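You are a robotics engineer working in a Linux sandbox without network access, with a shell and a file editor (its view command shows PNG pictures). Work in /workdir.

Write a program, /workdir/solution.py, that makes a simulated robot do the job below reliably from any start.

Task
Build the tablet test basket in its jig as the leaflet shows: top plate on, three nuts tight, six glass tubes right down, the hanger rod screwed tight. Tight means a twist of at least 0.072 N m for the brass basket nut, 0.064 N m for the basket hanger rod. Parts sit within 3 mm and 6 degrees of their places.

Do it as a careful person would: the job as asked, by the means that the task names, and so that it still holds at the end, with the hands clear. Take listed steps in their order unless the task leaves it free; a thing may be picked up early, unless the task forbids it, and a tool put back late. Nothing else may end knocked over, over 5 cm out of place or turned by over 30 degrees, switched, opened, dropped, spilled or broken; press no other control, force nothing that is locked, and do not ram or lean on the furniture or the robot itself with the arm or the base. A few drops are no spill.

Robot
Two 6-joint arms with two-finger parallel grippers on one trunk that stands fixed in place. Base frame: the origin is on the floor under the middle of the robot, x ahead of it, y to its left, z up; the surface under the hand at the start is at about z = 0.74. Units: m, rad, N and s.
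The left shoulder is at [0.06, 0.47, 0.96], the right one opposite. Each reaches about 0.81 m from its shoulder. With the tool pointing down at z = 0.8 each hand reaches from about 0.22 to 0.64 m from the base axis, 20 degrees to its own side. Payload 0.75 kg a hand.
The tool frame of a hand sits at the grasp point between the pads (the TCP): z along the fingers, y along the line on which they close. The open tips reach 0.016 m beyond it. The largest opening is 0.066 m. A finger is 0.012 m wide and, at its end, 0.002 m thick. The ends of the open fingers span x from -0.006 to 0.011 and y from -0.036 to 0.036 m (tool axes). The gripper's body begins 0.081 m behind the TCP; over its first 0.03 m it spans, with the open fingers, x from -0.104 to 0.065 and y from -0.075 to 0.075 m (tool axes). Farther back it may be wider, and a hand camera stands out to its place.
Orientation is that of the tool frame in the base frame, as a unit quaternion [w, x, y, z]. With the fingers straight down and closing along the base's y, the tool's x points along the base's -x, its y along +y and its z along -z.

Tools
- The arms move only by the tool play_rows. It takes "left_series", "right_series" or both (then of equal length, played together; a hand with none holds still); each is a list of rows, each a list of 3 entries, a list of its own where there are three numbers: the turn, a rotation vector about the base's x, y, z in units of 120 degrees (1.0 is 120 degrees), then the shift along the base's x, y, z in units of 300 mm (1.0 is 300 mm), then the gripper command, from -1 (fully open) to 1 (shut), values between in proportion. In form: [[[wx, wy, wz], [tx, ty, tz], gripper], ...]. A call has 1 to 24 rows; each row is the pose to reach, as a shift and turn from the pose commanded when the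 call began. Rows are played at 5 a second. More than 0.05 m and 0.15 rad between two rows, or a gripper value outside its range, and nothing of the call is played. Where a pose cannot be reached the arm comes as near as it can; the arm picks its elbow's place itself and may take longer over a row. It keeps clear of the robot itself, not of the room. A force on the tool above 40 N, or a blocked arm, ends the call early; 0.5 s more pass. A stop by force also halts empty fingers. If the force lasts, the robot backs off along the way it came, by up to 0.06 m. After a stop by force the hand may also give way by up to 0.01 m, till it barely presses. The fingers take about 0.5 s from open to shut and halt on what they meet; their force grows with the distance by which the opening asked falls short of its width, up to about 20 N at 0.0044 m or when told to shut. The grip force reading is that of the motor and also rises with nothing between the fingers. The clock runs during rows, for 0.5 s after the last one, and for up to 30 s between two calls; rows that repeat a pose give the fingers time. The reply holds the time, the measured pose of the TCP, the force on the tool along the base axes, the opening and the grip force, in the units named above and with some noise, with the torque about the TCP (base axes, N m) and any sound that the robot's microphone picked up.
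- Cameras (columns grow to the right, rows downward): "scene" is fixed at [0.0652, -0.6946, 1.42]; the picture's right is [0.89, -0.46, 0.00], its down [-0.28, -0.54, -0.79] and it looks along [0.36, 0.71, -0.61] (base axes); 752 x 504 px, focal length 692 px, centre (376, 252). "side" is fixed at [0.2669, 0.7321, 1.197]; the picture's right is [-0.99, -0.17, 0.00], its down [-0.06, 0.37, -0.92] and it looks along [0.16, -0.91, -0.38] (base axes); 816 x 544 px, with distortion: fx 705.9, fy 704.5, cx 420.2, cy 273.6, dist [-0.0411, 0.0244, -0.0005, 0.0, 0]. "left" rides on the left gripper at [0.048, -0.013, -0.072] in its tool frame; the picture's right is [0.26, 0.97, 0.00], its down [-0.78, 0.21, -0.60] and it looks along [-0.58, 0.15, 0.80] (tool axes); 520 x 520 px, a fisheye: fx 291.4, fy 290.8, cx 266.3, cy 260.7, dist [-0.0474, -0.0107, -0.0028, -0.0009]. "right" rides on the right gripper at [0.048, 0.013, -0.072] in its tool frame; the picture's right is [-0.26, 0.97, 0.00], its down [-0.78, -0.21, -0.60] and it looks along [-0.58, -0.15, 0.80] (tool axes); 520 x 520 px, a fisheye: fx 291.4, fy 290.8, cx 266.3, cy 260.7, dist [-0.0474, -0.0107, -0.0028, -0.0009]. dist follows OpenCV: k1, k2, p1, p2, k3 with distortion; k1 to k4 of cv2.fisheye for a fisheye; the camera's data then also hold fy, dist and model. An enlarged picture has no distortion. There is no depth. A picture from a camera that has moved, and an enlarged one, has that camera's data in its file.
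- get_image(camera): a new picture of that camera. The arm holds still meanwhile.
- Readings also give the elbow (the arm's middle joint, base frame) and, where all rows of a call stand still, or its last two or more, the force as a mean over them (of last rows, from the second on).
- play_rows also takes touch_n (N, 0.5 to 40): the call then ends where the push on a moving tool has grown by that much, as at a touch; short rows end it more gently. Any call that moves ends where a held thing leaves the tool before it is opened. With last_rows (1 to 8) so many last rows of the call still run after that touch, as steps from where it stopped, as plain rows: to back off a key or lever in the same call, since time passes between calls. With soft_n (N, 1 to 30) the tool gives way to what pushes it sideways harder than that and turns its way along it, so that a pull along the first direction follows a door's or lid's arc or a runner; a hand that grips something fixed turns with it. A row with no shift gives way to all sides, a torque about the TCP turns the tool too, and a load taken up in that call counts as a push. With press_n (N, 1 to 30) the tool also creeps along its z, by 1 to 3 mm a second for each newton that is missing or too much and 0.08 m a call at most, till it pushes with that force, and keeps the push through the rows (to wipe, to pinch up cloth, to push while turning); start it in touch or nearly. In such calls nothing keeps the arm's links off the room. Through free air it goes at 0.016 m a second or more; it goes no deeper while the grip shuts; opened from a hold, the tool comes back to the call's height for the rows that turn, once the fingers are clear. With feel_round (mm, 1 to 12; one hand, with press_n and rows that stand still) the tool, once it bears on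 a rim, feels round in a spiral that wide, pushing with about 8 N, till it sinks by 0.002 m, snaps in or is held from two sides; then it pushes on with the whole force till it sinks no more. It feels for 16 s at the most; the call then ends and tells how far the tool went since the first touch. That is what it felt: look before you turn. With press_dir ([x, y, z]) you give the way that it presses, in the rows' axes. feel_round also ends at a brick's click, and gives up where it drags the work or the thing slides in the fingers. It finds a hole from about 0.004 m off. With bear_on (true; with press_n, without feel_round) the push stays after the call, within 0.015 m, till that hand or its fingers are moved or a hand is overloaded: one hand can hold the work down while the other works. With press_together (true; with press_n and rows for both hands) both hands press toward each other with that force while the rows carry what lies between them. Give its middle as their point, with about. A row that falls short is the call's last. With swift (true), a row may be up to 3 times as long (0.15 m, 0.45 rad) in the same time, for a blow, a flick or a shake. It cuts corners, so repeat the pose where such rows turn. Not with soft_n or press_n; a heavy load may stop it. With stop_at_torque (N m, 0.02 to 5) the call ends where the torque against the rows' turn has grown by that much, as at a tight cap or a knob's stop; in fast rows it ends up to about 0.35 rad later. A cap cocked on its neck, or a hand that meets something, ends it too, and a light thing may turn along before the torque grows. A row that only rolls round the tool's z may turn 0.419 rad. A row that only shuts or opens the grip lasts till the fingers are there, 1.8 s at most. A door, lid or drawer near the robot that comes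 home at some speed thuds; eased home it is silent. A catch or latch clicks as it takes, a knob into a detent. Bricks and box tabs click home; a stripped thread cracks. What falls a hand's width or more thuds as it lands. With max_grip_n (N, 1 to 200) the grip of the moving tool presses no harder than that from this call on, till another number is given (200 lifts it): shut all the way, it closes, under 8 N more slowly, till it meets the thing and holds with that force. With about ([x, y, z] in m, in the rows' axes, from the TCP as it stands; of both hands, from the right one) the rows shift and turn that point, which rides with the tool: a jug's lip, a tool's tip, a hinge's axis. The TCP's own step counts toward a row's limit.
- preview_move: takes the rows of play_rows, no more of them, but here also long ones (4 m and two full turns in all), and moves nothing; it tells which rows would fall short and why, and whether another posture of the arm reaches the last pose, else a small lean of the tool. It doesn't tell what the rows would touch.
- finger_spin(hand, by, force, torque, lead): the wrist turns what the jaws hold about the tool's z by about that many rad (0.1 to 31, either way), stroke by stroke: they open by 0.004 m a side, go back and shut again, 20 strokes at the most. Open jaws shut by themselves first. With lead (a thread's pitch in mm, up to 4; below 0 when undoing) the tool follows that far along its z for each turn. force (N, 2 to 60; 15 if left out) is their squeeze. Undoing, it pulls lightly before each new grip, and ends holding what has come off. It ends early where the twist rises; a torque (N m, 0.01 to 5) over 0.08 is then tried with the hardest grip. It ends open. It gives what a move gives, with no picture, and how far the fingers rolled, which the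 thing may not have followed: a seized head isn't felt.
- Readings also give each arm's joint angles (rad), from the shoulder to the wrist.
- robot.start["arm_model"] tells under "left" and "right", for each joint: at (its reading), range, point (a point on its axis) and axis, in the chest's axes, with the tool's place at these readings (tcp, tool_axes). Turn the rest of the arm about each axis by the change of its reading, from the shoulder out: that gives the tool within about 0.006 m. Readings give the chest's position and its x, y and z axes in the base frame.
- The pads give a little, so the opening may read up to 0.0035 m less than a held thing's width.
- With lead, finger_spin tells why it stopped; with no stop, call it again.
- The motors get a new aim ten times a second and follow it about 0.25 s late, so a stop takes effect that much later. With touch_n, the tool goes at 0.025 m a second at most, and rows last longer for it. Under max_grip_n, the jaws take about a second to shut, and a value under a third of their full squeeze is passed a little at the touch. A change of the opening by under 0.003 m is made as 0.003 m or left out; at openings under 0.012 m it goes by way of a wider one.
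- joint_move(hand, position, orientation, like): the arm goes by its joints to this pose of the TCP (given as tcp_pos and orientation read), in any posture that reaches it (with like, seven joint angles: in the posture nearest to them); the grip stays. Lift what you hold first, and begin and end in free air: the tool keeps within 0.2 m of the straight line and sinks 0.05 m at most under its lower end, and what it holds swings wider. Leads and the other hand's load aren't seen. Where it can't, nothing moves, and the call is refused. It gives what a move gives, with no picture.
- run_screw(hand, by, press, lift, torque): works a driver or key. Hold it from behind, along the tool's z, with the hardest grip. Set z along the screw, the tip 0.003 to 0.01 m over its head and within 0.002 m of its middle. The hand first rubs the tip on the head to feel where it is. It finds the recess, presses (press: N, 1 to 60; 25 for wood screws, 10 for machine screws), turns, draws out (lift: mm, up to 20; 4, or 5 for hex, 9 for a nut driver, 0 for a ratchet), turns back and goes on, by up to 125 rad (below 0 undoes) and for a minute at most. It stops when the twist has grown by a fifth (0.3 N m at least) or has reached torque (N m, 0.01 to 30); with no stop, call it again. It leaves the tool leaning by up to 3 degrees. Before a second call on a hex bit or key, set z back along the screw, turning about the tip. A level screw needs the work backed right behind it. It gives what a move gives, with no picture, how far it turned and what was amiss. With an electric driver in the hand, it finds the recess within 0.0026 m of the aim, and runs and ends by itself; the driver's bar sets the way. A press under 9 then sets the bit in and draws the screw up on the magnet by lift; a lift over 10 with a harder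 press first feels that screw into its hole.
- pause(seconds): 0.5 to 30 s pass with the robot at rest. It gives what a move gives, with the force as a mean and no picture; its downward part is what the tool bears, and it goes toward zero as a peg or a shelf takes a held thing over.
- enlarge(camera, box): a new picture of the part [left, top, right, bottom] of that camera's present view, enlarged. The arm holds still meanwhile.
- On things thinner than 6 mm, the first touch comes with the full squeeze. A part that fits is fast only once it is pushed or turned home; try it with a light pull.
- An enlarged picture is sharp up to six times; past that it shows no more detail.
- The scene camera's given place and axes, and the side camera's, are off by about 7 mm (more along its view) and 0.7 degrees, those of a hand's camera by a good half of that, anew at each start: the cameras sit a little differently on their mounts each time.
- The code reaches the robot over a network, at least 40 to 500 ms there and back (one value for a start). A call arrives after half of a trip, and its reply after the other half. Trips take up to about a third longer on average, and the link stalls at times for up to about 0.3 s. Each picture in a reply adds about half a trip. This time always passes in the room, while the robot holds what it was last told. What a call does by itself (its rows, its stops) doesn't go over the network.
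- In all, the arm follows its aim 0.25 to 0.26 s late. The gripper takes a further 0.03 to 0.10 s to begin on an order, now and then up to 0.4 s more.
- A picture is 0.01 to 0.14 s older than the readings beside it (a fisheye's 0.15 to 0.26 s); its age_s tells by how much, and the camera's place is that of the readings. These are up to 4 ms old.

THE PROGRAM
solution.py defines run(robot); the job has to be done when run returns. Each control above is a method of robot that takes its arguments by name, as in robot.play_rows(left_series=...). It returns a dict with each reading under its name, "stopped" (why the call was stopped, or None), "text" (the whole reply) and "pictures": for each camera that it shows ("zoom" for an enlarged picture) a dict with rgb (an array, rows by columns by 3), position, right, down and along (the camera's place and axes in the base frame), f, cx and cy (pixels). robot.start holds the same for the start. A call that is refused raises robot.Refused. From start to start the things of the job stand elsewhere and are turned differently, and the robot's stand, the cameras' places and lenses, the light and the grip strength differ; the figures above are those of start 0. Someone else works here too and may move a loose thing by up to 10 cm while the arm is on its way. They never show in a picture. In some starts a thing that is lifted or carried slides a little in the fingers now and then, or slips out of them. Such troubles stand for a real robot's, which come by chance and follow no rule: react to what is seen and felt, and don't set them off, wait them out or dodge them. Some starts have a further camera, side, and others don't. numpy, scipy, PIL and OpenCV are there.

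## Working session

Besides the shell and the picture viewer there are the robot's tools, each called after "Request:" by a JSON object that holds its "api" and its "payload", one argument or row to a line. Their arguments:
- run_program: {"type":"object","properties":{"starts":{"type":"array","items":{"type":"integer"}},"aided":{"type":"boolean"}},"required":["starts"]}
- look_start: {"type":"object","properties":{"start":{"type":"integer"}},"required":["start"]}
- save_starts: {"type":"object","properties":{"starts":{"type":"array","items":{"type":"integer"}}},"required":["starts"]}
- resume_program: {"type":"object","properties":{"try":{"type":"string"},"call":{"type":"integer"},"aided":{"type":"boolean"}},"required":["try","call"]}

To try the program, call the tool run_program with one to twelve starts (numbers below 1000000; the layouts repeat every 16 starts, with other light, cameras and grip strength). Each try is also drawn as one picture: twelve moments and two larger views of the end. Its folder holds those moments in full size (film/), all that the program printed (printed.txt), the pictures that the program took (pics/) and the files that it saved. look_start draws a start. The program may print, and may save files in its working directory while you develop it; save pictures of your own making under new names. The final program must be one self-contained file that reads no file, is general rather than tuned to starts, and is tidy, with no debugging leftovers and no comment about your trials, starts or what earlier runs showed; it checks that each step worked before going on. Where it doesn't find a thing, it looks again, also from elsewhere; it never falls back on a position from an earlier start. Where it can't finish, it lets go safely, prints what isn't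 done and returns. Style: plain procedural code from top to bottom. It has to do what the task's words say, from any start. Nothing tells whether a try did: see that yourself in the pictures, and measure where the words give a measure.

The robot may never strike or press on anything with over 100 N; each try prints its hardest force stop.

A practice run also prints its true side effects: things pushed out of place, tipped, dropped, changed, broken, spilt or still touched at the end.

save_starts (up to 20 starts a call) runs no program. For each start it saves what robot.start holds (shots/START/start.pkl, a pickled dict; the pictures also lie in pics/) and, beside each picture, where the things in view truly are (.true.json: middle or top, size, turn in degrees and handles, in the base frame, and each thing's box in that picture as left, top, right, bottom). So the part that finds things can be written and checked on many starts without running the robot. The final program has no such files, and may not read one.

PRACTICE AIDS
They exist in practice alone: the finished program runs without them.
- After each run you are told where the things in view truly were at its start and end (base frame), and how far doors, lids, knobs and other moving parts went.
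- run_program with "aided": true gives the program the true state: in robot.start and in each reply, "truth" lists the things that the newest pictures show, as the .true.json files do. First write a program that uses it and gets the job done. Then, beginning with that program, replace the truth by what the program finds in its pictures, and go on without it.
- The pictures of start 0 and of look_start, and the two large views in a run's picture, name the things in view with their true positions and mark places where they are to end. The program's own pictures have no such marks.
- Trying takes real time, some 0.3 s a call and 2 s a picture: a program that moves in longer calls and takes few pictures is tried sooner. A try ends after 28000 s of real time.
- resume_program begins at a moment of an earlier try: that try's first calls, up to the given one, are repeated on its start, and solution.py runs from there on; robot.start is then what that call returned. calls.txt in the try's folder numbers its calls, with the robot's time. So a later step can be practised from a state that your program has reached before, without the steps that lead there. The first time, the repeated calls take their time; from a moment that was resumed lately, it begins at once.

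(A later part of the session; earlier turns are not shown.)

```bash
cd /workdir/src; cat c_see.py d_room.py
```

```text
# ---------------------------------------------------------------- pictures

def camera_pose(picture):
    u, _, v = np.linalg.svd(np.array([picture["right"], picture["down"], picture["along"]]).T)
    return pose(u @ v, picture["position"])


def pixels(view, points):
    local = apply(inverse(view["camera"]), points)
    return local[..., :2] * (view["focal"] / np.maximum(local[..., 2:], 1e-4)) + view["centre"]


def sample(image, spots):
    return cv2.remap(image, np.clip(spots, -9, 9999).astype(np.float32), None, cv2.INTER_LINEAR)


def clear_of_fingers(view, mount, size, margin=0.001):
    """A mask of the picture without its border and without the fingers."""
    mask = np.pad(np.ones(np.array(size) - 8, np.uint8), 4)
    for side in (1, -1):
        corners = [(x, side * (view["width"] / 2 + y), TIP + margin - back) for back in (0, 0.075)
                   for x in (-0.0014 - margin - 0.355 * back, 0.0084 + margin + 0.25 * back)
                   for y in (0.06 * back - margin, 0.002 + margin + 0.55 * back)]
        spots = pixels({**view, "camera": mount}, np.array(corners)).clip(-20000, 20000)
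        cv2.fillConvexPoly(mask, cv2.convexHull(spots.astype(np.int32)), 0)
    return mask


def snap(arm, box, sharpest=np.inf):
    """An enlarged picture of the hand's camera, at most of that focal length, with the posture it was taken in."""
    picture = arm["robot"].enlarge(camera=arm["hand"], box=[int(side) for side in box])["pictures"]["zoom"]
    side = int(len(picture["rgb"]) * min(sharpest / picture["f"], 1))
    scale = side / len(picture["rgb"])
    image = cv2.resize(np.sqrt(picture["rgb"].astype(np.float32) / 255), (side, side), interpolation=cv2.INTER_AREA)
    view = {"image": cv2.GaussianBlur(image, (0, 0), 0.7), "slopes": {},
            "focal": scale * picture["f"], "centre": scale * np.array([picture["cx"], picture["cy"]]) - 0.5,
            "camera": located(arm) @ arm["mount"], "q": arm["q"], "width": arm["width"]}
    return {**view, "clear": clear_of_fingers(view, arm["mount"], (side, side))}


def look_at(arm, centre, radius):
    """A picture that just holds the ball round centre."""
    focal, middle, size = arm["lens"]
    local = apply(inverse(located(arm) @ arm["mount"]), centre)
    angle = np.arctan2(length(local[:2]), local[2])
    half = np.clip(focal * radius / length(local), 45, 150)
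    middle = np.clip(middle + focal * angle * (1 - 0.05 * angle ** 2) * unit(local[:2]), half + 30, size - half - 30)
    corner, half = np.round(middle - half), round(half)
    return snap(arm, [*corner, *(corner + 2 * half)], 5000 * length(local))


def in_sight(view, points):
    return sample(view["clear"], pixels(view, points)[None])[0] > 0


# ---------------------------------------------------------------- outlines
# An outline is an array of edge points: place, tangent, and the way to the brighter side (zero if unknown).

def circle(eye, radius, z, centre=(0, 0), count=24, arc=(0, 180), bright=0):
    """arc is in degrees from the side that faces the eye; bright is 1 outside and -1 inside."""
    half = np.radians(arc[0] + (np.arange(count // 2) + 0.5) / (count // 2) * (arc[1] - arc[0]))
    angles = heading(eye[:2] - centre) + np.r_[half, -half]
    out = np.stack([np.cos(angles), np.sin(angles), 0 * angles], 1)
    return np.stack([[*centre, z] + radius * out, out[:, [1, 0, 2]] * [-1, 1, 0], bright * out], 1)


def segment(start, end, count, bright=(0, 0, 0)):
    start, end = np.array(start, float), np.array(end, float)
    places = start + (np.arange(count)[:, None] + 0.5) / count * (end - start)
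    return np.stack([places, 0 * places + unit(end - start), 0 * places + bright], 1)


def flanks(eye, radius, low, high, centre=(0, 0), count=8, bright=0):
    """The two sides of a cylinder as the eye sees them."""
    spread = np.arccos(min(radius / (length(eye[:2] - centre) + 1e-9), 1))
    lines = []
    for angle in heading(eye[:2] - centre) + np.array([spread, -spread]):
        out = np.array([np.cos(angle), np.sin(angle), 0])
        lines.append(segment([*centre, low] + radius * out, [*centre, high] + radius * out, count, bright * out))
    return np.vstack(lines)


def finger_edges(eye, width):
    lines = []
    for side in (1, -1):
        y = side * width / 2
        lines.append(segment((0.0084, y + side * 0.002, TIP), (0.01449, y + side * 0.01505, TIP - 0.03), 14))
        if side * eye[1] < width / 2 - 0.002:
            lines.append(segment((-0.0014, y, TIP), (-0.0227, y + side * 0.00588, TIP - 0.06), 20))
            lines.append(segment((0.0006, y, TIP), (0.0064, y, TIP), 5))
    return np.vstack(lines)


def jig_edges(eye):
    lines = [circle(eye, 0.0489, 0.010, count=60, arc=(70, 180), bright=1), circle(eye, 0.0489, 0.003, count=36, arc=(0, 75), bright=1)]
    for quarter in range(4):
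        out, along = rot_z(quarter * np.pi / 2)[:, :2].T * JIG_HALF
        lines.append(segment(out - along, out + along, 24, -unit(out)))
        if eye @ unit(out) > JIG_HALF + 0.01:
            for end in (1, -1):
                lines.append(segment(out + end * along - JIG_TOP * UP, out + 0.3 * end * along - JIG_TOP * UP, 8))
    for post in POSTS:
        lines += [flanks(eye, 0.0045, 0.010, SHOULDER, post, 12), circle(eye, 0.0045, SHOULDER, post, 12),
                  flanks(eye, 0.00185, SHOULDER + 0.003, STUD_TOP - 0.001, post, 6)]
    for socket in SOCKETS:
        lines += [circle(eye, 0.01375, 0.010, socket, 20), circle(eye, 0.013, FLOOR, socket, 8, (120, 180))]
    return np.vstack(lines)


def plate_edges(eye):
    lines = [circle(eye, 0.049, PLATE_TOP, count=50, arc=(70, 180), bright=1), circle(eye, 0.049, 0, count=36, arc=(0, 80), bright=1),
             circle(eye, 0.007, BOSS_TOP, count=20, bright=-1)]
    for socket in SOCKETS:
        lines += [circle(eye, 0.0136, PLATE_TOP, socket, 24), circle(eye, 0.013, 0, socket, 12, (110, 180))]
    return np.vstack(lines + [circle(eye, 0.0033, PLATE_TOP, post, 12) for post in POSTS])


def nut_edges(eye):
    top = eye[2] > 0.0065
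    return np.vstack([circle(eye, 0.0076, NUT_TOP, count=40), flanks(eye, 0.0076, 0.004, NUT_TOP - 0.001),
                      circle(eye, 0.0076, 0.003, count=40), circle(eye, 0.0064, 0, count=30),
                      circle(eye, 0.00225, NUT_TOP if top else 0, count=16, bright=1)])


def rod_edges(eye):
    return np.vstack([circle(eye, 0.0109, ROD_TOP, count=40), circle(eye, 0.0109, KNOB_FOOT, count=40),
                      flanks(eye, 0.0109, KNOB_FOOT + 0.001, ROD_TOP - 0.001), flanks(eye, 0.004, 0.015, KNOB_FOOT, count=20)])


def tube_edges(eye):
    """Both faces of the wall, and both borders of the two white rims."""
    lines = [flanks(eye, radius, 0.004, TUBE_TOP - 0.004, count=12) for radius in (TUBE_RADIUS, 0.0106)]
    for z in (0.0006, TUBE_TOP - 0.0006):
        places, tangents, _ = np.moveaxis(circle(eye, 0.01155, z), 1, 0)
        across = unit(np.cross(tangents, eye - places))
        lines += [np.stack([places + side * 0.0012 * across, tangents, -side * across], 1) for side in (1, -1)]
    return np.vstack(lines)


EDGES = {"jig": jig_edges, "plate": plate_edges, "nut": nut_edges, "rod": rod_edges, "tube": tube_edges}

# The opaque cylinders of each kind: centre, radius, bottom, top, centres of tube holes.
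DRUMS = {"jig": [((0, 0), 0.0489, 0, 0.010, SOCKETS)] + [(post, 0.0045, 0.010, SHOULDER, ()) for post in POSTS],
         "plate": [((0, 0), 0.049, 0, PLATE_TOP, SOCKETS), ((0, 0), 0.007, PLATE_TOP, BOSS_TOP, ())],
         "nut": [((0, 0), 0.0076, 0.003, NUT_TOP, ()), ((0, 0), 0.0064, 0, 0.003, ())],
         "rod": [((0, 0), 0.0109, KNOB_FOOT, ROD_TOP, ()), ((0, 0), 0.004, 0, KNOB_FOOT, ())],
         "tube": []}


def hidden(thing, eye, points, margin=0.0002):
    to_thing = inverse(thing["pose"])
    points = apply(to_thing, points)
    rays = apply(to_thing, eye) - points + 1e-9
    result = np.zeros(len(points), bool)
    for centre, radius, bottom, top, holes in DRUMS[thing["kind"]]:
        ends = np.sort((np.array([[bottom + margin], [top - margin]]) - points[:, 2]) / rays[:, 2], 0).clip(0, 1)
        flat = points[:, :2] - centre
        nearest = np.clip(-(flat * rays[:, :2]).sum(1) / (rays[:, :2] ** 2).sum(1), *ends)
        hit = (ends[0] < ends[1]) & (((flat + nearest[:, None] * rays[:, :2]) ** 2).sum(1) < (radius - margin) ** 2)
        for hole in holes:
            hit &= (((flat + ends[..., None] * rays[:, :2] - hole) ** 2).sum(2) > 0.0139 ** 2).any(0)
        result |= hit
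    return result


def carried(frame, edges):
    return edges @ frame[:3, :3].T + np.outer([1, 0, 0], frame[:3, 3])


def moved(things, move):
    return [{**thing, "pose": move @ thing["pose"]} for thing in things]


def outline(view, things, others=()):
    """The edges of the things that the view should show."""
    eye = view["camera"][:3, 3]
    edges = np.vstack([carried(thing["pose"], EDGES[thing["kind"]](apply(inverse(thing["pose"]), eye))) for thing in things])
    edges = edges[in_sight(view, edges[:, 0])]
    for thing in [*things, *others]:
        edges = edges[~hidden(thing, eye, edges[:, 0])]
    return edges


# ---------------------------------------------------------------- matching outlines to pictures

def edge_pixels(view, edges):
    """Pixel, unit normal toward the brighter side, and whether that side is known."""
    spots = pixels(view, edges[:, 0])
    normals = unit(pixels(view, edges[:, 0] + 1e-4 * edges[:, 1]) - spots)[:, ::-1] * [1, -1]
    lean = ((pixels(view, edges[:, 0] + 1e-4 * edges[:, 2]) - spots) * normals).sum(1)
    return spots, np.where(lean[:, None] < 0, -normals, normals), np.abs(lean) > 1e-4


def doubled(normals):
    return np.stack([normals[:, 0] ** 2 - normals[:, 1] ** 2, 2 * normals[:, 0] * normals[:, 1]], 1)


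def nearest_edges(view, spots, normals, signed, reach):
    """Offset along each normal to the best edge in the picture, and its contrast if it runs the right way."""
    offsets = np.arange(-np.ceil(reach) - 1, np.ceil(reach) + 1.01, 0.5)
    lines = spots[:, None] + offsets[:, None] * normals[:, None]
    aside = (normals[:, ::-1] * [1, -1])[:, None]
    profile = sum(sample(view["image"], lines + k * aside) for k in (-1.2, 0, 1.2)) / 3
    change = profile[:, 2:] - profile[:, :-2]
    contrast = np.linalg.norm(change, axis=2) * ~(signed[:, None] & (change.sum(2) < 0))
    before, here, after = contrast[:, :-2], contrast[:, 1:-1], contrast[:, 2:]
    merit = np.sqrt(here) * ((here >= before) & (here > after)) * np.exp(-(offsets[2:-2] / reach) ** 2)
    best = np.arange(len(spots)), merit.argmax(1)
    bend = np.minimum(before[best] - 2 * here[best] + after[best], -1e-9)
    gap = offsets[2:-2][best[1]] + np.clip(0.25 * (before[best] - after[best]) / bend, -0.5, 0.5)
    slopes = unit(sample(slope_field(view, 0.5), (spots + gap[:, None] * normals)[None])[0])
    return gap, here[best] * (merit[best] > 0) * ((slopes * doubled(normals)).sum(1) > 0.75)


def fit(views, shape, pivot, spread, reach):
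    """The rigid move that lays shape(view, move) on the pictures' edges, and the share of edges that match.

    spread is how far the move may turn about and shift along the axes of the pivot; reach is the first search range.
    """
    six, spread = np.zeros(6), np.array(spread, float) + 1e-7
    for share in (1, 0.7, 0.45, 0.28, 0.15, 0, 0):
        now = pivot @ nudge(six)
        rows, gaps, weights = [np.zeros((0, 6))], [[]], [[]]
        widest = 2.0
        for view in views:
            edges = shape(view, now @ inverse(pivot))
            if len(edges) < 8:
                continue
            spots, normals, signed = edge_pixels(view, edges)
            slopes = np.stack([((pixels(view, edges[:, 0] + 1e-5 * axis) - spots) * normals).sum(1) / 1e-5 for axis in pivot[:3, :3].T], 1)
            width = max(share * reach * np.median(np.linalg.norm(slopes, axis=1)), 2.0)
            gap, contrast = nearest_edges(view, spots, normals, signed, width)
            levers = (edges[:, 0] - now[:3, 3]) @ pivot[:3, :3]
            rows.append(np.hstack([np.cross(levers, slopes), slopes]) * spread)
            gaps.append(gap)
            weights.append(np.clip((contrast - 0.008) / 0.04, 0, 1))
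            widest = max(widest, width)
        rows, gaps, weights = np.vstack(rows), np.concatenate(gaps), np.concatenate(weights)
        step = np.zeros(6)
        for turn in range(6):
            scale = max(widest * 0.6 * 0.7 ** turn, 0.6)
            trust = weights / (1 + ((gaps - rows @ step) / scale) ** 2) ** 2 / (4 * scale ** 2)
            step = np.linalg.solve(rows.T @ (trust[:, None] * rows) + np.eye(6), rows.T @ (trust * gaps) - six / spread)
        six = six + step * spread
    matched = (np.abs(gaps - rows @ step) < 0.9) * np.minimum(3 * weights, 1)
    return pivot @ nudge(six) @ inverse(pivot), matched.sum() / max(len(matched), 30)


def slope_field(view, blur):
    """Direction of the picture's edges as a doubled angle, at full length from a modest contrast on."""
    blur = max(round(blur * 2) / 2, 0.5)
    if blur not in view["slopes"]:
        view["slopes"][blur] = doubled_slopes(cv2.GaussianBlur(view["image"], (0, 0), blur), 0.05 / (1 + blur))
    return view["slopes"][blur]


def doubled_slopes(image, full):
    across, down = cv2.Sobel(image, -1, 1, 0, scale=1 / 8), cv2.Sobel(image, -1, 0, 1, scale=1 / 8)
    field = np.dstack([(across * across - down * down).sum(2), (2 * across * down).sum(2)])
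    power = np.linalg.norm(field, axis=2, keepdims=True)
    return field / (power + full ** 2)


def scan(views, things, others, turns, span, step, pivot=None):
    """The best move among the turns about the pivot, each with all shifts within span along its x and y."""
    pivot, best = pose(None, things[0]["pose"][:3, 3]) if pivot is None else pivot, (-np.inf, None)
    ticks = np.arange(-round(span / step), round(span / step) + 1) * step
    shifts = np.stack(np.meshgrid(ticks, ticks), -1).reshape(-1, 2) @ pivot[:3, :2].T
    for turn in turns:
        move = pivot @ turn @ inverse(pivot)
        total, count = np.zeros(len(shifts)), 0
        for view in views:
            edges = outline(view, moved(things, move), others)
            edges = edges[::len(edges) // 150 + 1]
            if len(edges) < 8:
                continue
            wanted = doubled(edge_pixels(view, edges)[1])
            blur = 0.45 * step * view["focal"] / length(edges[:, 0].mean(0) - view["camera"][:3, 3])
            total += np.einsum("spk,pk->s", sample(slope_field(view, blur), pixels(view, shifts[:, None] + edges[:, 0])), wanted)
            count += len(edges)
        total /= max(count, 30)
        if total.max() > best[0]:
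            best = (total.max(), shift(*shifts[total.argmax()]) @ move)
    return best[1]


def match(views, things, others, spread, reach, pivot=None):
    """Fit things as one body. Returns its move and the share of its edges that match."""
    pivot = things[0]["pose"] if pivot is None else pivot
    return fit(views, lambda view, move: outline(view, moved(things, move), others), pivot, spread, reach)


# ---------------------------------------------------------------- calibration

ERROR_SPREAD = np.r_[[0.05] * 6, 0.03, 0.03, 0.01, [0.005] * 3, [0.001] * 3]
LOOKOUTS = [(0.27, 0.16), (0.27, -0.02), (0.27, 0.32), (0.40, 0.10)]


def resting_place(arm):
    return pose(aim(0), (0.30, 0.42 * SIDE[arm["hand"]], 1.03))


def go_high(arm, tool):
    """Move through the free air above everything on the table."""
    q = joints_for(arm, tool)
    return within_reach(q) and follow(arm, by_joints(arm["q"], q) + [q])


def measure_mount(arm):
    """Find the camera's place on the hand from the outlines of the fingers."""
    views = []
    for opening in (0.030, 0.048, FULL_OPENING):
        set_fingers(arm, opening)
        views.append({**snap(arm, [130, 110, 400, 380]), "camera": arm["mount"]})
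    eye, best = arm["mount"][:3, 3], (0, None)
    for first in (shift(), shift(0.004), shift(-0.004), shift(y=0.004), shift(y=-0.004)):
        for reach, turn in ((0.005, 0.003), (0.001, 0.01)):
            move, share = fit(views, lambda view, move: carried(move @ first, finger_edges(eye, view["width"])),
                              pose(None, eye), [turn] * 3 + [0.005] * 3, reach)
            first = move @ first
        if share > best[0]:
            best = (share, first)
        if share > 0.8:
            break
    if best[0] > 0.5:
        arm["mount"] = inverse(best[1]) @ arm["mount"]
    return best[0] > 0.5


def calibrate(job, arm):
    """Fit the arm's errors to all camera poses that the jig has given."""
    def misfit(scaled):
        trial, rows = {**arm, "error": scaled * ERROR_SPREAD}, [scaled]
        for q, jig_in_camera in arm["fixes"]:
            off = inverse(job["basket"][0]["pose"]) @ located(trial, q) @ arm["mount"] @ jig_in_camera
            rows += [apply(off, 0.04 * UP) / 0.0005 - 80 * UP, cv2.Rodrigues(off[:3, :3])[0].ravel() / 0.003]
        return np.concatenate(rows)
    arm["error"] = least_squares(misfit, arm["error"] / ERROR_SPREAD, loss="soft_l1", f_scale=2, max_nfev=12).x * ERROR_SPREAD


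def laid_flat(view, image, z, low, step, size):
    """An image of the view laid on the level plane at height z, in cells of one step from low on."""
    lens = np.array([[view["focal"], 0, view["centre"][0]], [0, view["focal"], view["centre"][1]], [0, 0, 1]])
    plane = np.array([[step, 0, low[0]], [0, step, low[1]], [0, 0, z], [0, 0, 1]])
    warp = lens @ inverse(view["camera"])[:3] @ plane
    flat = cv2.warpPerspective(image, warp, size, flags=cv2.INTER_LINEAR | cv2.WARP_INVERSE_MAP)
    flat[np.add.outer(warp[2, 1] * np.arange(size[1]), warp[2, 0] * np.arange(size[0])) < 0.02 - warp[2, 2]] = 0
    return flat


def peaks(score, apart, floor, most):
    tops = np.argwhere((score >= cv2.dilate(score, np.ones((2 * apart + 1,) * 2))) & (score > floor))
    return sorted(map(tuple, tops), key=lambda top: -score[top])[:most]


def jig_guesses(view):
    """Poses of light squares with a dark disc in them."""
    low, step, usual = np.array([0.2, -0.4]), 0.004, np.median(view["image"].min(2))
    grey = laid_flat(view, (view["image"].min(2) - usual) * view["clear"], TABLE + JIG_TOP, low, step, (140, 210))
    x, y = np.meshgrid(*[np.arange(-24, 25) * step] * 2)
    yaws, scores = np.radians(np.arange(-45, 45, 10)), []
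    for yaw in yaws:
        square = np.maximum(abs(x * np.cos(yaw) + y * np.sin(yaw)), abs(y * np.cos(yaw) - x * np.sin(yaw)))
        zones = [(np.hypot(x, y) > 0.055) & (square < 0.058), np.hypot(x, y) < 0.045, (square > 0.068) & (square < 0.082)]
        light, disc, around = [cv2.filter2D(grey, -1, zone / zone.sum()) for zone in zones]
        scores.append(np.minimum(light - disc, light - around))
    return [pose(rot_z(yaws[np.argmax(scores, 0)[top]]), [*(low + step * np.array(top[::-1])), TABLE + JIG_TOP])
            for top in peaks(np.max(scores, 0), 10, 0.03, 3)]


def match_basket(view, basket, others, doubt):
    """The move that lays the basket on the picture when the camera's place is in doubt by that much."""
    move = np.eye(4)
    if doubt > 0.002:
        tries = [shift(z=z * doubt) @ pose(rot_z(yaw * doubt)) for z in (-1, -0.5, 0, 0.5, 1) for yaw in (-5, -2.5, 0, 2.5, 5)]
        move = scan([view], basket, others, tries if doubt > 0.008 else [np.eye(4)], doubt, max(doubt / 8, 0.001))
        move = match([view], moved(basket, move), others, [3 * doubt] * 3 + [doubt] * 3, 0.004)[0] @ move
    better, share = match([view], moved(basket, move), others, [0.01] * 3 + [0.003] * 3, 0.0015)
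    return better @ move, share


def add_fix(job, arm, view, seen):
    arm["fixes"].append((view["q"], inverse(view["camera"]) @ seen))
    calibrate(job, arm)


def find_jig(job, arm):
    """Look for the jig with an arm that is not yet calibrated."""
    for x, y in LOOKOUTS:
        place = np.array([x, y * SIDE[arm["hand"]], 0.99])
        if not go_high(arm, pose(aim(-0.5 * SIDE[arm["hand"]], 0.4), place)):
            continue
        arm["measured"] = arm.get("measured") or measure_mount(arm)
        for guess in jig_guesses(snap(arm, [110, 60, 410, 360])) if arm["measured"] else []:
            view = look_at(arm, guess[:3, 3] + 0.02 * UP, 0.12)
            jigs = [{"kind": "jig", "pose": guess @ pose(rot_z(quarter * np.pi / 2))} for quarter in range(4)]
            fits = [(*match_basket(view, [jig], [], 0.02), jig["pose"]) for jig in jigs]
            move, share, start = max(fits, key=lambda result: result[1])
            if share > 0.55:
                seen = move @ start
                if not job["basket"]:
                    job["basket"].append({"kind": "jig", "pose": pose(rot_z(heading(seen[:, 0])), [*seen[:2, 3], TABLE + JIG_TOP])})
                add_fix(job, arm, view, seen)
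                return True
    return False


def sight_jig(job, arm, doubt):
    """Take the jig from where the hand is, and improve the calibration with it."""
    view = look_at(arm, job["basket"][0]["pose"][:3, 3] + 0.02 * UP, 0.095 + doubt)
    move, share = match_basket(view, [job["basket"][0]], [], doubt)
    if share > 0.55:
        add_fix(job, arm, view, move @ job["basket"][0]["pose"])
    return share > 0.55


def facing_jig(job, arm, turn, distance, height, slant):
    """A tool pose turned about the jig from the shoulder's side, with the jig slant ahead of the fingers."""
    centre = job["basket"][0]["pose"][:3, 3]
    yaw = heading(centre - shoulder(arm["hand"])) + turn * SIDE[arm["hand"]]
    for back in np.arange(distance, 0.4, 0.02):
        tilt = np.clip(np.arctan2(back + 0.06, height + 0.05) - slant, 0, 0.8)
        tool = pose(aim(yaw, tilt), centre + rot_z(yaw) @ [-back, 0, height])
        if within_reach(joints_for(arm, tool)):
            break
    return tool


def calibrate_arm(job, arm):
    if not find_jig(job, arm):
        return False
    for turn, distance, height, slant in ((0, 0.12, 0.2, 0.1), (0.7, 0.12, 0.17, 0.5), (0.9, 0.06, 0.17, 0.0),
                                          (0, 0.02, 0.15, 0.5), (-0.5, 0.04, 0.16, -0.1), (-0.2, 0.16, 0.15, 0.2)):
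        if go_high(arm, facing_jig(job, arm, turn, distance, height, slant)):
            sight_jig(job, arm, 0.016 if len(arm["fixes"]) < 4 else 0.006)
    return len(arm["fixes"]) >= 4


def anchor_room(job, arm):
    """Lay the room's axes on this arm's base."""
    pivot = pose(None, shoulder(arm["hand"]))
    back = pivot @ pose(rot_z(-arm["error"][0])) @ inverse(pivot) @ shift(*-arm["error"][6:8])
    job["basket"][0]["pose"] = back @ job["basket"][0]["pose"]
    arm["error"][[0, 6, 7]] = 0
```

```bash
cd /workdir/src; cat e_find.py f_plan.py
```

```text
# ---------------------------------------------------------------- finding the loose parts

MAP_LOW, MAP_STEP, MAP_SIZE = np.array([0.17, -0.51]), 0.0015, (370, 750)
LENGTH = {"plate": BOSS_STUD_TOP, "nut": NUT_TOP, "tube": TUBE_TOP, "rod": ROD_TOP}
RADIUS = {"plate": 0.049, "nut": 0.0078, "tube": TUBE_RADIUS, "rod": 0.011}
CONVINCING = {"plate": 0.4, "nut": 0.32, "tube": 0.28, "rod": 0.33}


def middle(thing):
    return apply(thing["pose"], LENGTH[thing["kind"]] / 2 * UP)


def upright(thing):
    return thing["pose"][2, 2] > 0.95


def light_lines(image):
    lines = cv2.morphologyEx(image.min(2), cv2.MORPH_TOPHAT, cv2.getStructuringElement(cv2.MORPH_ELLIPSE, (11, 11)))
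    return np.clip((lines - 0.01) / 0.08, 0, 1)


def any_edges(image):
    return np.linalg.norm(doubled_slopes(image, 0.02), axis=2)


def brassy(image):
    red, green, blue = np.moveaxis(image, 2, 0)
    return np.clip((np.minimum(red, green) - blue) / (red + 0.05) / 0.12 - 1, 0, 1) * (red > green)


def reddish(image):
    red, green, blue = np.moveaxis(image, 2, 0)
    return np.clip((red - np.maximum(green, blue)) / (red + 0.05) / 0.12 - 1.5, 0, 1)


def not_table(image):
    red, green, blue = np.moveaxis(image, 2, 0)
    return np.clip(2.5 - (2 * green - red - blue) / (green + 0.05) / 0.06, 0, 1)


def maps_of(views, clue, heights):
    """The mean of a clue over all views, on level planes at these heights above the table."""
    sums = np.zeros((len(heights), *MAP_SIZE[::-1], 2), np.float32)
    for view in views:
        layer = np.dstack([cv2.GaussianBlur(clue(view["image"]), (0, 0), 1.0) * view["clear"], view["clear"]]).astype(np.float32)
        for total, height in zip(sums, heights):
            total += laid_flat(view, layer, TABLE + height, MAP_LOW, MAP_STEP, MAP_SIZE)
    return sums[..., 0] / (sums[..., 1] + 0.3)


def ring_score(plane, rings, band):
    """How much more the plane shows on the rings (centre, radius) than beside them."""
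    half = int((max(length(centre) + radius for centre, radius in rings) + 3 * band) / MAP_STEP)
    cells = np.stack(np.meshgrid(*[np.arange(-half, half + 1) * MAP_STEP] * 2), -1)
    off = np.min([abs(np.linalg.norm(cells - centre, axis=2) - radius) for centre, radius in rings], 0)
    on, beside = off < band, (off > 1.6 * band) & (off < 3 * band)
    return cv2.filter2D(plane, -1, on / on.sum() - beside / beside.sum(), borderType=cv2.BORDER_CONSTANT)


def best_spots(scores, apart, floor, most):
    """Peaks over a list of score maps, as (which map, x and y)."""
    scores = np.array(scores)
    return [(int(scores[:, row, column].argmax()), MAP_LOW + MAP_STEP * np.array([column, row]))
            for row, column in peaks(scores.max(0), int(apart / MAP_STEP), floor, most)]


def lying(yaw, slope=0.0):
    return pose(rot_z(yaw) @ rot_y(np.pi / 2 - slope))


def standing_guesses(views):
    """Guesses as (kind, pose, doubt about its place, turns to try from that pose)."""
    still, guesses = [np.eye(4)], []
    feet = (0, 0.008)
    rims = [ring_score(plane, [((0, 0), 0.0112)], 0.0013) for plane in maps_of(views, light_lines, np.add(feet, TUBE_TOP))]
    for which, spot in best_spots(rims, 0.012, 0.07, 14):
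        guesses.append(("tube", shift(*spot, TABLE + feet[which]), 0.003, still))
    faces, yaws = maps_of(views, any_edges, [PLATE_TOP])[0], np.radians(np.arange(0, 60, 6))
    plates = [ring_score(faces, [((0, 0), 0.049)] + [(rot_z(yaw)[:2, :2] @ socket, 0.0136) for socket in SOCKETS], 0.0015) for yaw in yaws]
    for which, spot in best_spots(plates, 0.04, 0.06, 3):
        guesses += [("plate", pose(rot_z(yaws[which] + half), [*spot, TABLE]), 0.003, still) for half in (0, np.pi / 3)]
    for _, spot in best_spots([ring_score(maps_of(views, brassy, [0.009])[0], [((0, 0), 0)], 0.007)], 0.008, 0.2, 8):
        guesses.append(("nut", shift(*spot, TABLE), 0.003, still))
    for _, spot in best_spots([ring_score(maps_of(views, reddish, [0.089])[0], [((0, 0), 0)], 0.01)], 0.02, 0.2, 4):
        guesses.append(("rod", shift(*spot, TABLE + 0.005), 0.003, still))
    return guesses


def lying_tube_guesses(views):
    """Find pairs of long lines a tube's width apart."""
    sums, fine = np.zeros((*MAP_SIZE[::-1], 3), np.float32), (2 * MAP_SIZE[0], 2 * MAP_SIZE[1])
    for view in views:
        flat = laid_flat(view, np.dstack([view["image"], view["clear"]]), TABLE + 0.015, MAP_LOW, MAP_STEP / 2, fine)
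        clear = cv2.erode(flat[..., 3], np.ones((5, 5)))[..., None]
        sums += cv2.resize(np.dstack([doubled_slopes(flat[..., :3], 0.006) * clear, clear]), MAP_SIZE, interpolation=cv2.INTER_AREA)
    field = sums[..., :2] / (sums[..., 2:] + 1)
    x, y = np.meshgrid(*[np.arange(-28, 29) * MAP_STEP] * 2)
    yaws, scores = np.radians(np.arange(0, 180, 7.5)), []
    for yaw in yaws:
        along, across = x * np.cos(yaw) + y * np.sin(yaw), y * np.cos(yaw) - x * np.sin(yaw)
        lines = field @ np.float32([-np.cos(2 * yaw), -np.sin(2 * yaw)])
        bands = [(abs(along) < 0.033) & (abs(across - off) < 0.004) for off in (-0.012, 0.012, -0.025, 0.025)]
        left, right, *beside = [cv2.filter2D(lines, -1, band / band.sum()) for band in bands]
        scores.append(np.minimum(left, right) - np.clip(beside, 0, 1).mean(0))
    rests = [(0.012, 0.012), (0.012, 0.021), (0.021, 0.012), (0.012, 0.03), (0.03, 0.012), (0.02, 0.02)]
    return [("tube", shift(*spot, TABLE), 0.021,
             [shift(z=(a + b) / 2) @ lying(yaws[which] + off, np.arcsin((b - a) / TUBE_TOP)) @ shift(z=-TUBE_TOP / 2)
              for a, b in rests for off in (-0.1, 0, 0.1)]) for which, spot in best_spots(scores, 0.025, 0.1, 14)]


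def fallen_guesses(views, kind):
    if kind == "tube":
        return lying_tube_guesses(views)
    clue, radius, at = (brassy, 0.0076, NUT_TOP / 2) if kind == "nut" else (reddish, 0.0109, 0.082)
    turns = [lying(yaw, 0.05 * (kind == "rod")) @ shift(z=-at) for yaw in np.radians(np.arange(0, 360, 6 if kind == "rod" else 15))]
    spots = best_spots([ring_score(maps_of(views, clue, [1.2 * radius])[0], [((0, 0), 0)], 0.9 * radius)], 0.01, 0.2, 6)
    return [(kind, shift(*spot, TABLE + radius), 0.004, turns) for _, spot in spots if kind != "plate"]


def freedom(thing, doubt, tip=0.004):
    """How far a fit may turn and shift a part that rests on the table."""
    if upright(thing):
        return [tip, tip, 0.05 * (thing["kind"] == "plate"), doubt, doubt, 0.0015]
    return [0.08, 0.08, 0, doubt, doubt, doubt]


def confirm(views, kind, start, doubt, turns, others):
    """Fit a guess in the views that show it best. Returns the thing and the share of its edges that match."""
    thing = {"kind": kind, "pose": start}
    spots = axis_points({"kind": kind, "pose": start @ turns[0]})
    views = [view for view in views if in_sight(view, spots).any()]
    views = sorted(views, key=lambda view: length(view["camera"][:3, 3] - spots[3]) / view["focal"] / in_sight(view, spots).mean() ** 2)[:5]
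    thing = moved([thing], scan(views, [thing], others, turns, doubt, 0.001 + doubt / 28))[0]
    move, share = match(views, [thing], others, freedom(thing, 0.003), 0.002)
    return moved([thing], move)[0], share


def axis_points(thing, count=7):
    return apply(thing["pose"], np.outer(np.linspace(0.1, 0.9, count), LENGTH[thing["kind"]] * UP))


def overlap(a, b):
    apart = np.linalg.norm(axis_points(a)[:, None] - axis_points(b), axis=2).min()
    return apart < 0.75 * (RADIUS[a["kind"]] + RADIUS[b["kind"]])


def find_parts(views, wanted, basket):
    """The best supported loose parts, at most wanted[kind] of each."""
    found = []

    def accept(guesses):
        results = [confirm(views, *guess, basket) for guess in guesses
                   if wanted[guess[0]] and length(guess[1][:2, 3] - basket[0]["pose"][:2, 3]) > 0.05]
        for thing, share in sorted(results, key=lambda result: -result[1]):
            room = wanted[thing["kind"]] - sum(other["kind"] == thing["kind"] for other in found)
            if room and share > CONVINCING[thing["kind"]] and not any(overlap(thing, other) for other in found):
                found.append(thing)

    accept(standing_guesses(views))
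    for kind in ("tube", "nut", "rod"):
        if sum(thing["kind"] == kind for thing in found) < wanted[kind]:
            accept(fallen_guesses(views, kind))
    return found


def free_table(views, things):
    """For each cell of the map, how far it is to anything low that isn't one of the parts."""
    free = (maps_of(views, lambda image: 1 - not_table(image), [0.008])[0] > 0.4).astype(np.uint8)
    for thing in things:
        if thing["kind"] in ("plate", "nut") or not upright(thing):
            for point in axis_points(thing):
                centre = np.round((point[:2] - MAP_LOW) / MAP_STEP).astype(int).tolist()
                cv2.circle(free, centre, int((RADIUS[thing["kind"]] + 0.005 * upright(thing)) / MAP_STEP), 1, -1)
    return cv2.distanceTransform(cv2.morphologyEx(free, cv2.MORPH_CLOSE, np.ones((5, 5))), cv2.DIST_L2, 5) * MAP_STEP


# ---------------------------------------------------------------- keeping clear

PAD = np.array([0.0035, 0.0, TIP])
CLUTTER_TOP = TABLE + 0.026
PILLARS = {"jig": [((0, 0), 0.049, 0.010)] + [(post, 0.0045, STUD_TOP) for post in POSTS],
           "plate": [((0, 0), 0.049, PLATE_TOP), ((0, 0), 0.007, BOSS_TOP), ((0, 0), 0.0025, BOSS_STUD_TOP)],
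           **{kind: [((0, 0), RADIUS[kind], LENGTH[kind])] for kind in ("nut", "tube", "rod")}}


def lattice(xs, ys, zs):
    return np.stack(np.meshgrid(xs, ys, zs), -1).reshape(-1, 3)


def hand_points(opening):
    """Points on the gripper in the tool's frame, and the extra room that each wants."""
    fingers = np.vstack([lattice(np.linspace(-0.0014 - 0.355 * back, 0.0084 + 0.3 * back, 3 + int(back / 0.015)),
                                 side * (opening / 2 + np.array([0.098 * back, 0.002 + 0.45 * back])), [TIP - back])
                         for side in (1, -1) for back in (0, 0.003, 0.006, 0.01, 0.015, 0.022, 0.03, 0.04, 0.055, 0.07)])
    across = np.linspace(-0.03, 0.03, 5)
    body = np.vstack([lattice([-0.035, -0.012, 0.012, 0.035], np.linspace(-0.075, 0.075, 9), [-0.081]),
                      lattice([0.045, 0.066], across, [-0.07]), lattice([0.068], across, [-0.095]),
                      lattice(np.linspace(-0.11, -0.05, 4), across, [-0.095]),
                      lattice([-0.035, 0.035], [-0.035, 0.035], [-0.13, -0.18, -0.23])])
    return np.vstack([fingers, body]), np.r_[0.08 * (TIP - fingers[:, 2]), np.full(len(body), 0.006)]


def part_points(thing):
    angles, radius = np.radians(np.arange(0, 360, 20)), RADIUS[thing["kind"]]
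    ring = np.stack([radius * np.cos(angles), radius * np.sin(angles), 0 * angles], 1)
    heights = [0] if thing["kind"] == "plate" else np.linspace(0, LENGTH[thing["kind"]], 4)
    return apply(thing["pose"], np.vstack([ring + z * UP for z in heights] + [ring / 2]))


def without(things, thing):
    return [other for other in things if other is not thing]


def surroundings(job, target, taken=None):
    """What stands near: upright cylinders (x, y, radius, top), and the x from which the leaflet may lean away."""
    rows = []
    for thing in job["basket"] + without(job["loose"], taken):
        radius = RADIUS.get(thing["kind"])
        if upright(thing):
            rows += [[*apply(thing["pose"], [*centre, 0])[:2], size, thing["pose"][2, 3] + top] for centre, size, top in PILLARS[thing["kind"]]]
        else:
            rows += [[x, y, radius, z + radius] for x, y, z in axis_points(thing)]
    return {"pillars": np.array(rows), "free": job["free"], "leaflet": max(job["basket"][0]["pose"][0, 3] + 0.11, target[0] + 0.03)}


def room_at(free, points):
    return sample(free, ((points[..., :2] - MAP_LOW) / MAP_STEP).reshape(1, -1, 2))[0]


def clearance(around, points, extra=0.0):
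    pillars = around["pillars"]
    aside = np.c_[np.linalg.norm(points[:, None, :2] - pillars[:, :2], axis=2) - pillars[:, 2], room_at(around["free"], points)]
    above = points[:, 2:] - np.r_[pillars[:, 3], CLUTTER_TOP]
    gaps = np.where((aside > 0) & (above > 0), np.hypot(aside, above), np.maximum(aside, above)).min(1)
    height = points[:, 2] - TABLE
    leaflet = 0.7 * (height + around["leaflet"] - points[:, 0])
    trunk = np.maximum(points[:, 0] - 0.17, points[:, 2] - 0.91)
    return float((np.min([gaps, height + 0.004, leaflet, trunk], 0) - extra).min())


def reachable_near(arm, tool):
    """The joints for this pose, or for the nearest one on the way to the shoulder."""
    inward = unit((shoulder(arm["hand"]) - tool[:3, 3]) * [1, 1, 0])
    for back in np.arange(0, 0.15, 0.003):
        q = joints_for(arm, shift(*(back * inward)) @ tool)
        if q[2] > JOINT_LOW[2] - 0.06:
            break
    return q


def travel(job, arm, goal, opening=None):
    """Go up, across and down to the goal, no higher than the things on the table ask for."""
    start = located(arm)
    around = surroundings(job, np.maximum(start[:3, 3], goal[:3, 3]))
    points, extra = hand_points(max(arm["width"], opening or 0))
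    if arm["held"]:
        points = np.vstack([points, part_points(arm["held"])])
        extra = np.pad(extra, (0, len(points) - len(extra)))
    for level in np.arange(min(start[2, 3], goal[2, 3]), 1.06, 0.012):
        ups = [[reachable_near(arm, shift(z=rise) @ end) for rise in np.linspace(0, max(level - end[2, 3], 0), int(max(level - end[2, 3], 0) / 0.025) + 2)]
               for end in (start, goal)]
        across = by_joints(ups[0][-1], ups[1][-1])
        checks = np.linspace(ups[0][-1], ups[1][-1], 3 * len(across))
        if all(clearance(around, apply(located(arm, q), points), extra) > 0.013 for q in checks):
            break
    rise = ups[0][1:] + ups[0][-1:] if level > start[2, 3] else []
    if rise and opening is not None and not follow(arm, rise):
        return False
    path = (rise if opening is None else []) + across + (ups[1][::-1] if level > goal[2, 3] else [])
    return follow(arm, path, None if opening is None else grip_for(opening))


def make_way(job, arm):
    for other in job["arms"]:
        if other is not arm and length(located(other)[:3, 3] - resting_place(other)[:3, 3]) > 0.04:
            travel(job, other, resting_place(other), FULL_OPENING)


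def survey(job):
    """Look over the whole table with both hands and list the loose parts afresh."""
    views = []
    for arm in sorted(job["arms"], key=lambda arm: abs(located(arm)[1, 3])):
        make_way(job, arm)
        side = SIDE[arm["hand"]]
        columns = side * np.array([0.08, 0.26, 0.44] if side > 0 else [0.0, 0.16, 0.32]) + job["surveys"] % 3 * 0.03 * side
        for x, tilt, order in ((0.28, 0.0, 1), (0.33, 0.3, -1), (0.45, 0.35, 1)):
            for y in columns[::order]:
                tools = [pose(aim(-yaw * side, tilt + more), (x, y, 1.02)) for yaw, more in ((0.15, 0), (0.6, 0.1), (0.7, 0.3))]
                tools = [tool for tool in tools if within_reach(joints_for(arm, tool))]
                if tools and travel(job, arm, tools[0], FULL_OPENING):
                    views += [snap(arm, [100, 55, 290, 245]), snap(arm, [230, 55, 420, 245])]
    job["surveys"] += 1
    wanted = {kind: count - len(fitted(job, kind)) for kind, count in NEEDED.items()}
    job["loose"] = find_parts(views, wanted, job["basket"])
    job["free"] = free_table(views, job["loose"])
    return len(job["loose"]) == sum(wanted.values())


# ---------------------------------------------------------------- choosing a grasp

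NEEDED = {"plate": 1, "nut": 3, "tube": 6, "rod": 1}
SPINS = np.radians(np.arange(0, 360, 10))
TILTS = np.radians([0, 10, 20, 28, 36, 44, 52, 62, 72, 81, 90, -44, -52, -60, -70, -80, -90])
GRIP_HEIGHT = {"plate": 0.0095, "nut": 0.005, "tube": TUBE_TOP - 0.010, "rod": 0.078}
FALLEN_TUBE_GRIPS = np.linspace(GRIP_HEIGHT["tube"], 0.011, 5)
GRIP_WIDTH = {"plate": 0.014, "nut": 0.0152, "tube": 0.0248, "rod": 0.0218}
LEAD_IN = {"plate": STUD_TOP - SHOULDER, "nut": STUD_TOP - SHOULDER - PLATE_TOP,
           "tube": SHOULDER + PLATE_TOP + NUT_TOP - FLOOR, "rod": BOSS_STUD_TOP - BOSS_TOP}
HOVER = 0.035
SLIDE = 0.035


def fitted(job, kind):
    return [thing for thing in job["basket"] if thing["kind"] == kind]


def open_seats(job, kind):
    """The poses in the basket that still lack a part of this kind."""
    jig = job["basket"][0]["pose"]
    places = {"plate": [(0, 0, SHOULDER)], "nut": [(*post, SHOULDER + PLATE_TOP) for post in POSTS],
              "tube": [(*socket, FLOOR) for socket in SOCKETS], "rod": [(0, 0, SHOULDER + BOSS_TOP)]}[kind]
    seats = [jig @ shift(*place) for place in places]
    return [seat for seat in seats if all(length(seat[:2, 3] - thing["pose"][:2, 3]) > 0.01 for thing in fitted(job, kind))]


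def grip_height(thing):
    return thing.get("grip", GRIP_HEIGHT[thing["kind"]])


def hold_on(thing, spin, tilt):
    """The tool's pose when it grips the thing; one that lies is gripped past its axis."""
    turn = aim(spin, tilt)
    deeper = 0 if upright(thing) else 0.4 * RADIUS[thing["kind"]]
    height = grip_height(thing) + 0.003 * abs(np.sin(tilt))
    return thing["pose"] @ pose(turn, height * UP - turn @ (PAD - deeper * UP))


def posture_cost(arm, tool, rise):
    low, high = joints_for(arm, tool), joints_for(arm, shift(z=rise) @ tool)
    if not (within_reach(low) and within_reach(high)):
        return np.inf
    return (max(0.95 - min(low[2], high[2]), 0) / 0.35) ** 2 + (low[5] / 2.5) ** 2 + (low[3] / 2) ** 2


def crowding_cost(gap):
    return np.inf if gap < 0.0005 else (max(0.009 - gap, 0) / 0.004) ** 2


def grasp_costs(job, thing, rise, spare, taken=None):
    """The cost of having the hand on the thing, by arm, tilt and spin, with the fingers open by spare."""
    around = surroundings(job, thing["pose"][:3, 3], taken)
    points, extra = hand_points(GRIP_WIDTH[thing["kind"]] + spare)
    costs = np.full((2, len(TILTS), len(SPINS)), np.inf)
    for tilt, spin in np.ndindex(costs.shape[1:]):
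        tool = hold_on(thing, SPINS[spin], TILTS[tilt])
        if abs(tool[2, 1]) > 0.36 or tool[2, 2] > -0.1:
            continue
        postures = np.array([posture_cost(arm, tool, rise) for arm in job["arms"]])
        if postures.min() < np.inf:
            costs[:, tilt, spin] = postures + (1 + tool[2, 2]) * 4 + crowding_cost(clearance(around, apply(tool, points), extra))
    return costs


def best_pairing(kind, first, second):
    """The cheapest hold that suits both cost tables: total cost, arm, tilt, first spin, second spin."""
    period = len(SPINS) // 3 if kind == "plate" else 1
    first, second = [costs.reshape(*costs.shape[:2], -1, period) for costs in (first, second)]
    totals = first.min(2) + second.min(2)
    arm, tilt, phase = np.unravel_index(totals.argmin(), totals.shape)
    spins = [SPINS[costs[arm, tilt, :, phase].argmin() * period + phase] for costs in (first, second)]
    return totals.min(), arm, TILTS[tilt], *spins


def resting_spots(job, radius, count=4):
    """Free places on the table that both hands reach."""
    spots = lattice(np.arange(0.25, 0.46, 0.015), np.arange(-0.2, 0.21, 0.015), [TABLE])
    pillars = surroundings(job, spots[0])["pillars"]
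    room = np.minimum(room_at(job["free"], spots), (np.linalg.norm(spots[:, None, :2] - pillars[:, :2], axis=2) - pillars[:, 2]).min(1) - 0.015)
    far = np.maximum(*[np.linalg.norm(spots - shoulder(hand), axis=1) for hand in HANDS])
    chosen = []
    for index in np.argsort(far - 2 * np.minimum(room - radius, 0.04)):
        if len(chosen) < count and room[index] > radius + 0.012 and all(length(spots[index] - spot) > 0.05 for spot in chosen):
            chosen.append(spots[index])
    return [shift(*spot) for spot in chosen]


def ways_to_hold(thing):
    """A fallen tube may be taken with either end as its top, and anywhere along its length."""
    if upright(thing) or thing["kind"] != "tube":
        return [thing]
    ends = (thing["pose"], thing["pose"] @ shift(z=TUBE_TOP) @ pose(rot_y(np.pi)))
    return [{**thing, "pose": end, "grip": grip} for end in ends for grip in FALLEN_TUBE_GRIPS]


def stopovers(job, kind, seat_costs, fallen_tube):
    """Places on the table on the way to the seat, as (part there, its grasp costs, cost of the rest of the way)."""
    stops = []
    for spot in resting_spots(job, TUBE_TOP / 2 if fallen_tube else RADIUS[kind]):
        standing = {"kind": kind, "pose": spot}
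        costs = grasp_costs(job, standing, HOVER, 0.012)
        onward = 2.5 + best_pairing(kind, costs, seat_costs)[0]
        stops.append((standing, costs, onward))
        for yaw in np.radians(np.arange(0, 360, 60)) if fallen_tube else []:
            laid = {"kind": kind, "pose": spot @ shift(z=TUBE_RADIUS) @ lying(yaw) @ shift(z=-TUBE_TOP / 2)}
            raising = 1.0 + best_pairing(kind, grasp_costs(job, laid, HOVER, 0.012), costs)[0]
            for grip in FALLEN_TUBE_GRIPS if raising < np.inf else []:
                stops.append(({**laid, "grip": grip}, grasp_costs(job, {**laid, "grip": grip}, HOVER, 0.012), raising + onward))
    return stops


def cheapest_move(job, sources, goals):
    best = {"cost": np.inf}
    for thing, version, take_costs in sources:
        for goal, put_costs, onward in goals:
            cost, arm, tilt, take, put = best_pairing(thing["kind"], take_costs, put_costs)
            if grip_height(version) == grip_height(goal) and cost + onward < best["cost"]:
                best = {"cost": cost + onward, "arm": job["arms"][arm], "thing": thing, "version": version, "tilt": tilt,
                        "take": take, "goal": goal["pose"] @ pose(rot_z(put - take)), "final": onward == 0}
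    return best


def loose(job, kind):
    return [thing for thing in job["loose"] if thing["kind"] == kind]


def plan_move(job, kind, things):
    """The next move of one of the things toward the most awkward open seat: into it, or to a place on the way."""
    if not things:
        return None
    seats = [(seat, grasp_costs(job, {"kind": kind, "pose": shift(z=0.002) @ seat}, LEAD_IN[kind] + 0.01, 0.004))
             for seat in open_seats(job, kind)]
    seats = [entry for entry in seats if entry[1].min() < np.inf]
    if not seats:
        return None
    seat, seat_costs = max(seats, key=lambda entry: entry[1].min())
    for standing in (True, False):
        sources = [(thing, version, grasp_costs(job, version, HOVER, 0.012, thing))
                   for thing in things if upright(thing) == standing for version in ways_to_hold(thing)]
        fallen_tube = kind == "tube" and not standing
        goals = [] if fallen_tube else [({"kind": kind, "pose": seat}, seat_costs, 0)]
        if sources and cheapest_move(job, sources, goals)["cost"] > 4:
            goals += stopovers(job, kind, seat_costs, fallen_tube)
        plan = cheapest_move(job, sources, goals)
        if plan["cost"] < np.inf:
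            return plan
    return None


def shut_in_later(job):
    """The fallen tubes that no hand could reach once the plate and its nuts are on."""
    later = {**job, "loose": [], "basket": job["basket"] + [{"kind": "plate", "pose": seat @ shift(z=NUT_TOP)} for seat in open_seats(job, "plate")]}
    return [thing for thing in loose(job, "tube") if not upright(thing)
            and min(grasp_costs(later, version, HOVER, 0.012).min() for version in ways_to_hold(thing)) > 6]


def plan_slide(job, kind):
    """A short slide of the rod in its stand that opens the way to a part of this kind, or None."""
    best = {"cost": np.inf}
    for rod in filter(upright, loose(job, "rod")):
        others = without(job["loose"], rod)
        source = (rod, rod, grasp_costs(job, rod, HOVER, 0.012, rod))
        for angle in np.radians(np.arange(0, 360, 45)):
            goal = moved([rod], shift(*SLIDE * rot_z(angle)[:, 0]))[0]
            spot, trial = goal["pose"][:3, 3], {**job, "loose": others + [goal]}
            if room_at(job["free"], spot + 0.02 * rot_z(angle)[:, 0])[0] > 0.012 and all(
                    length((middle(thing) - spot)[:2]) > STAND_RADIUS + RADIUS[thing["kind"]] + 0.008 for thing in others):
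                onward = min([grasp_costs(trial, thing, HOVER, 0.012, thing).min() for thing in loose(job, kind)] + [np.inf])
                plan = cheapest_move(job, [source], [(goal, grasp_costs(trial, goal, HOVER, 0.012, goal), onward)])
                best = min(best, plan, key=lambda entry: entry["cost"])
    return {**best, "slide": True} if best["cost"] < np.inf else None
```

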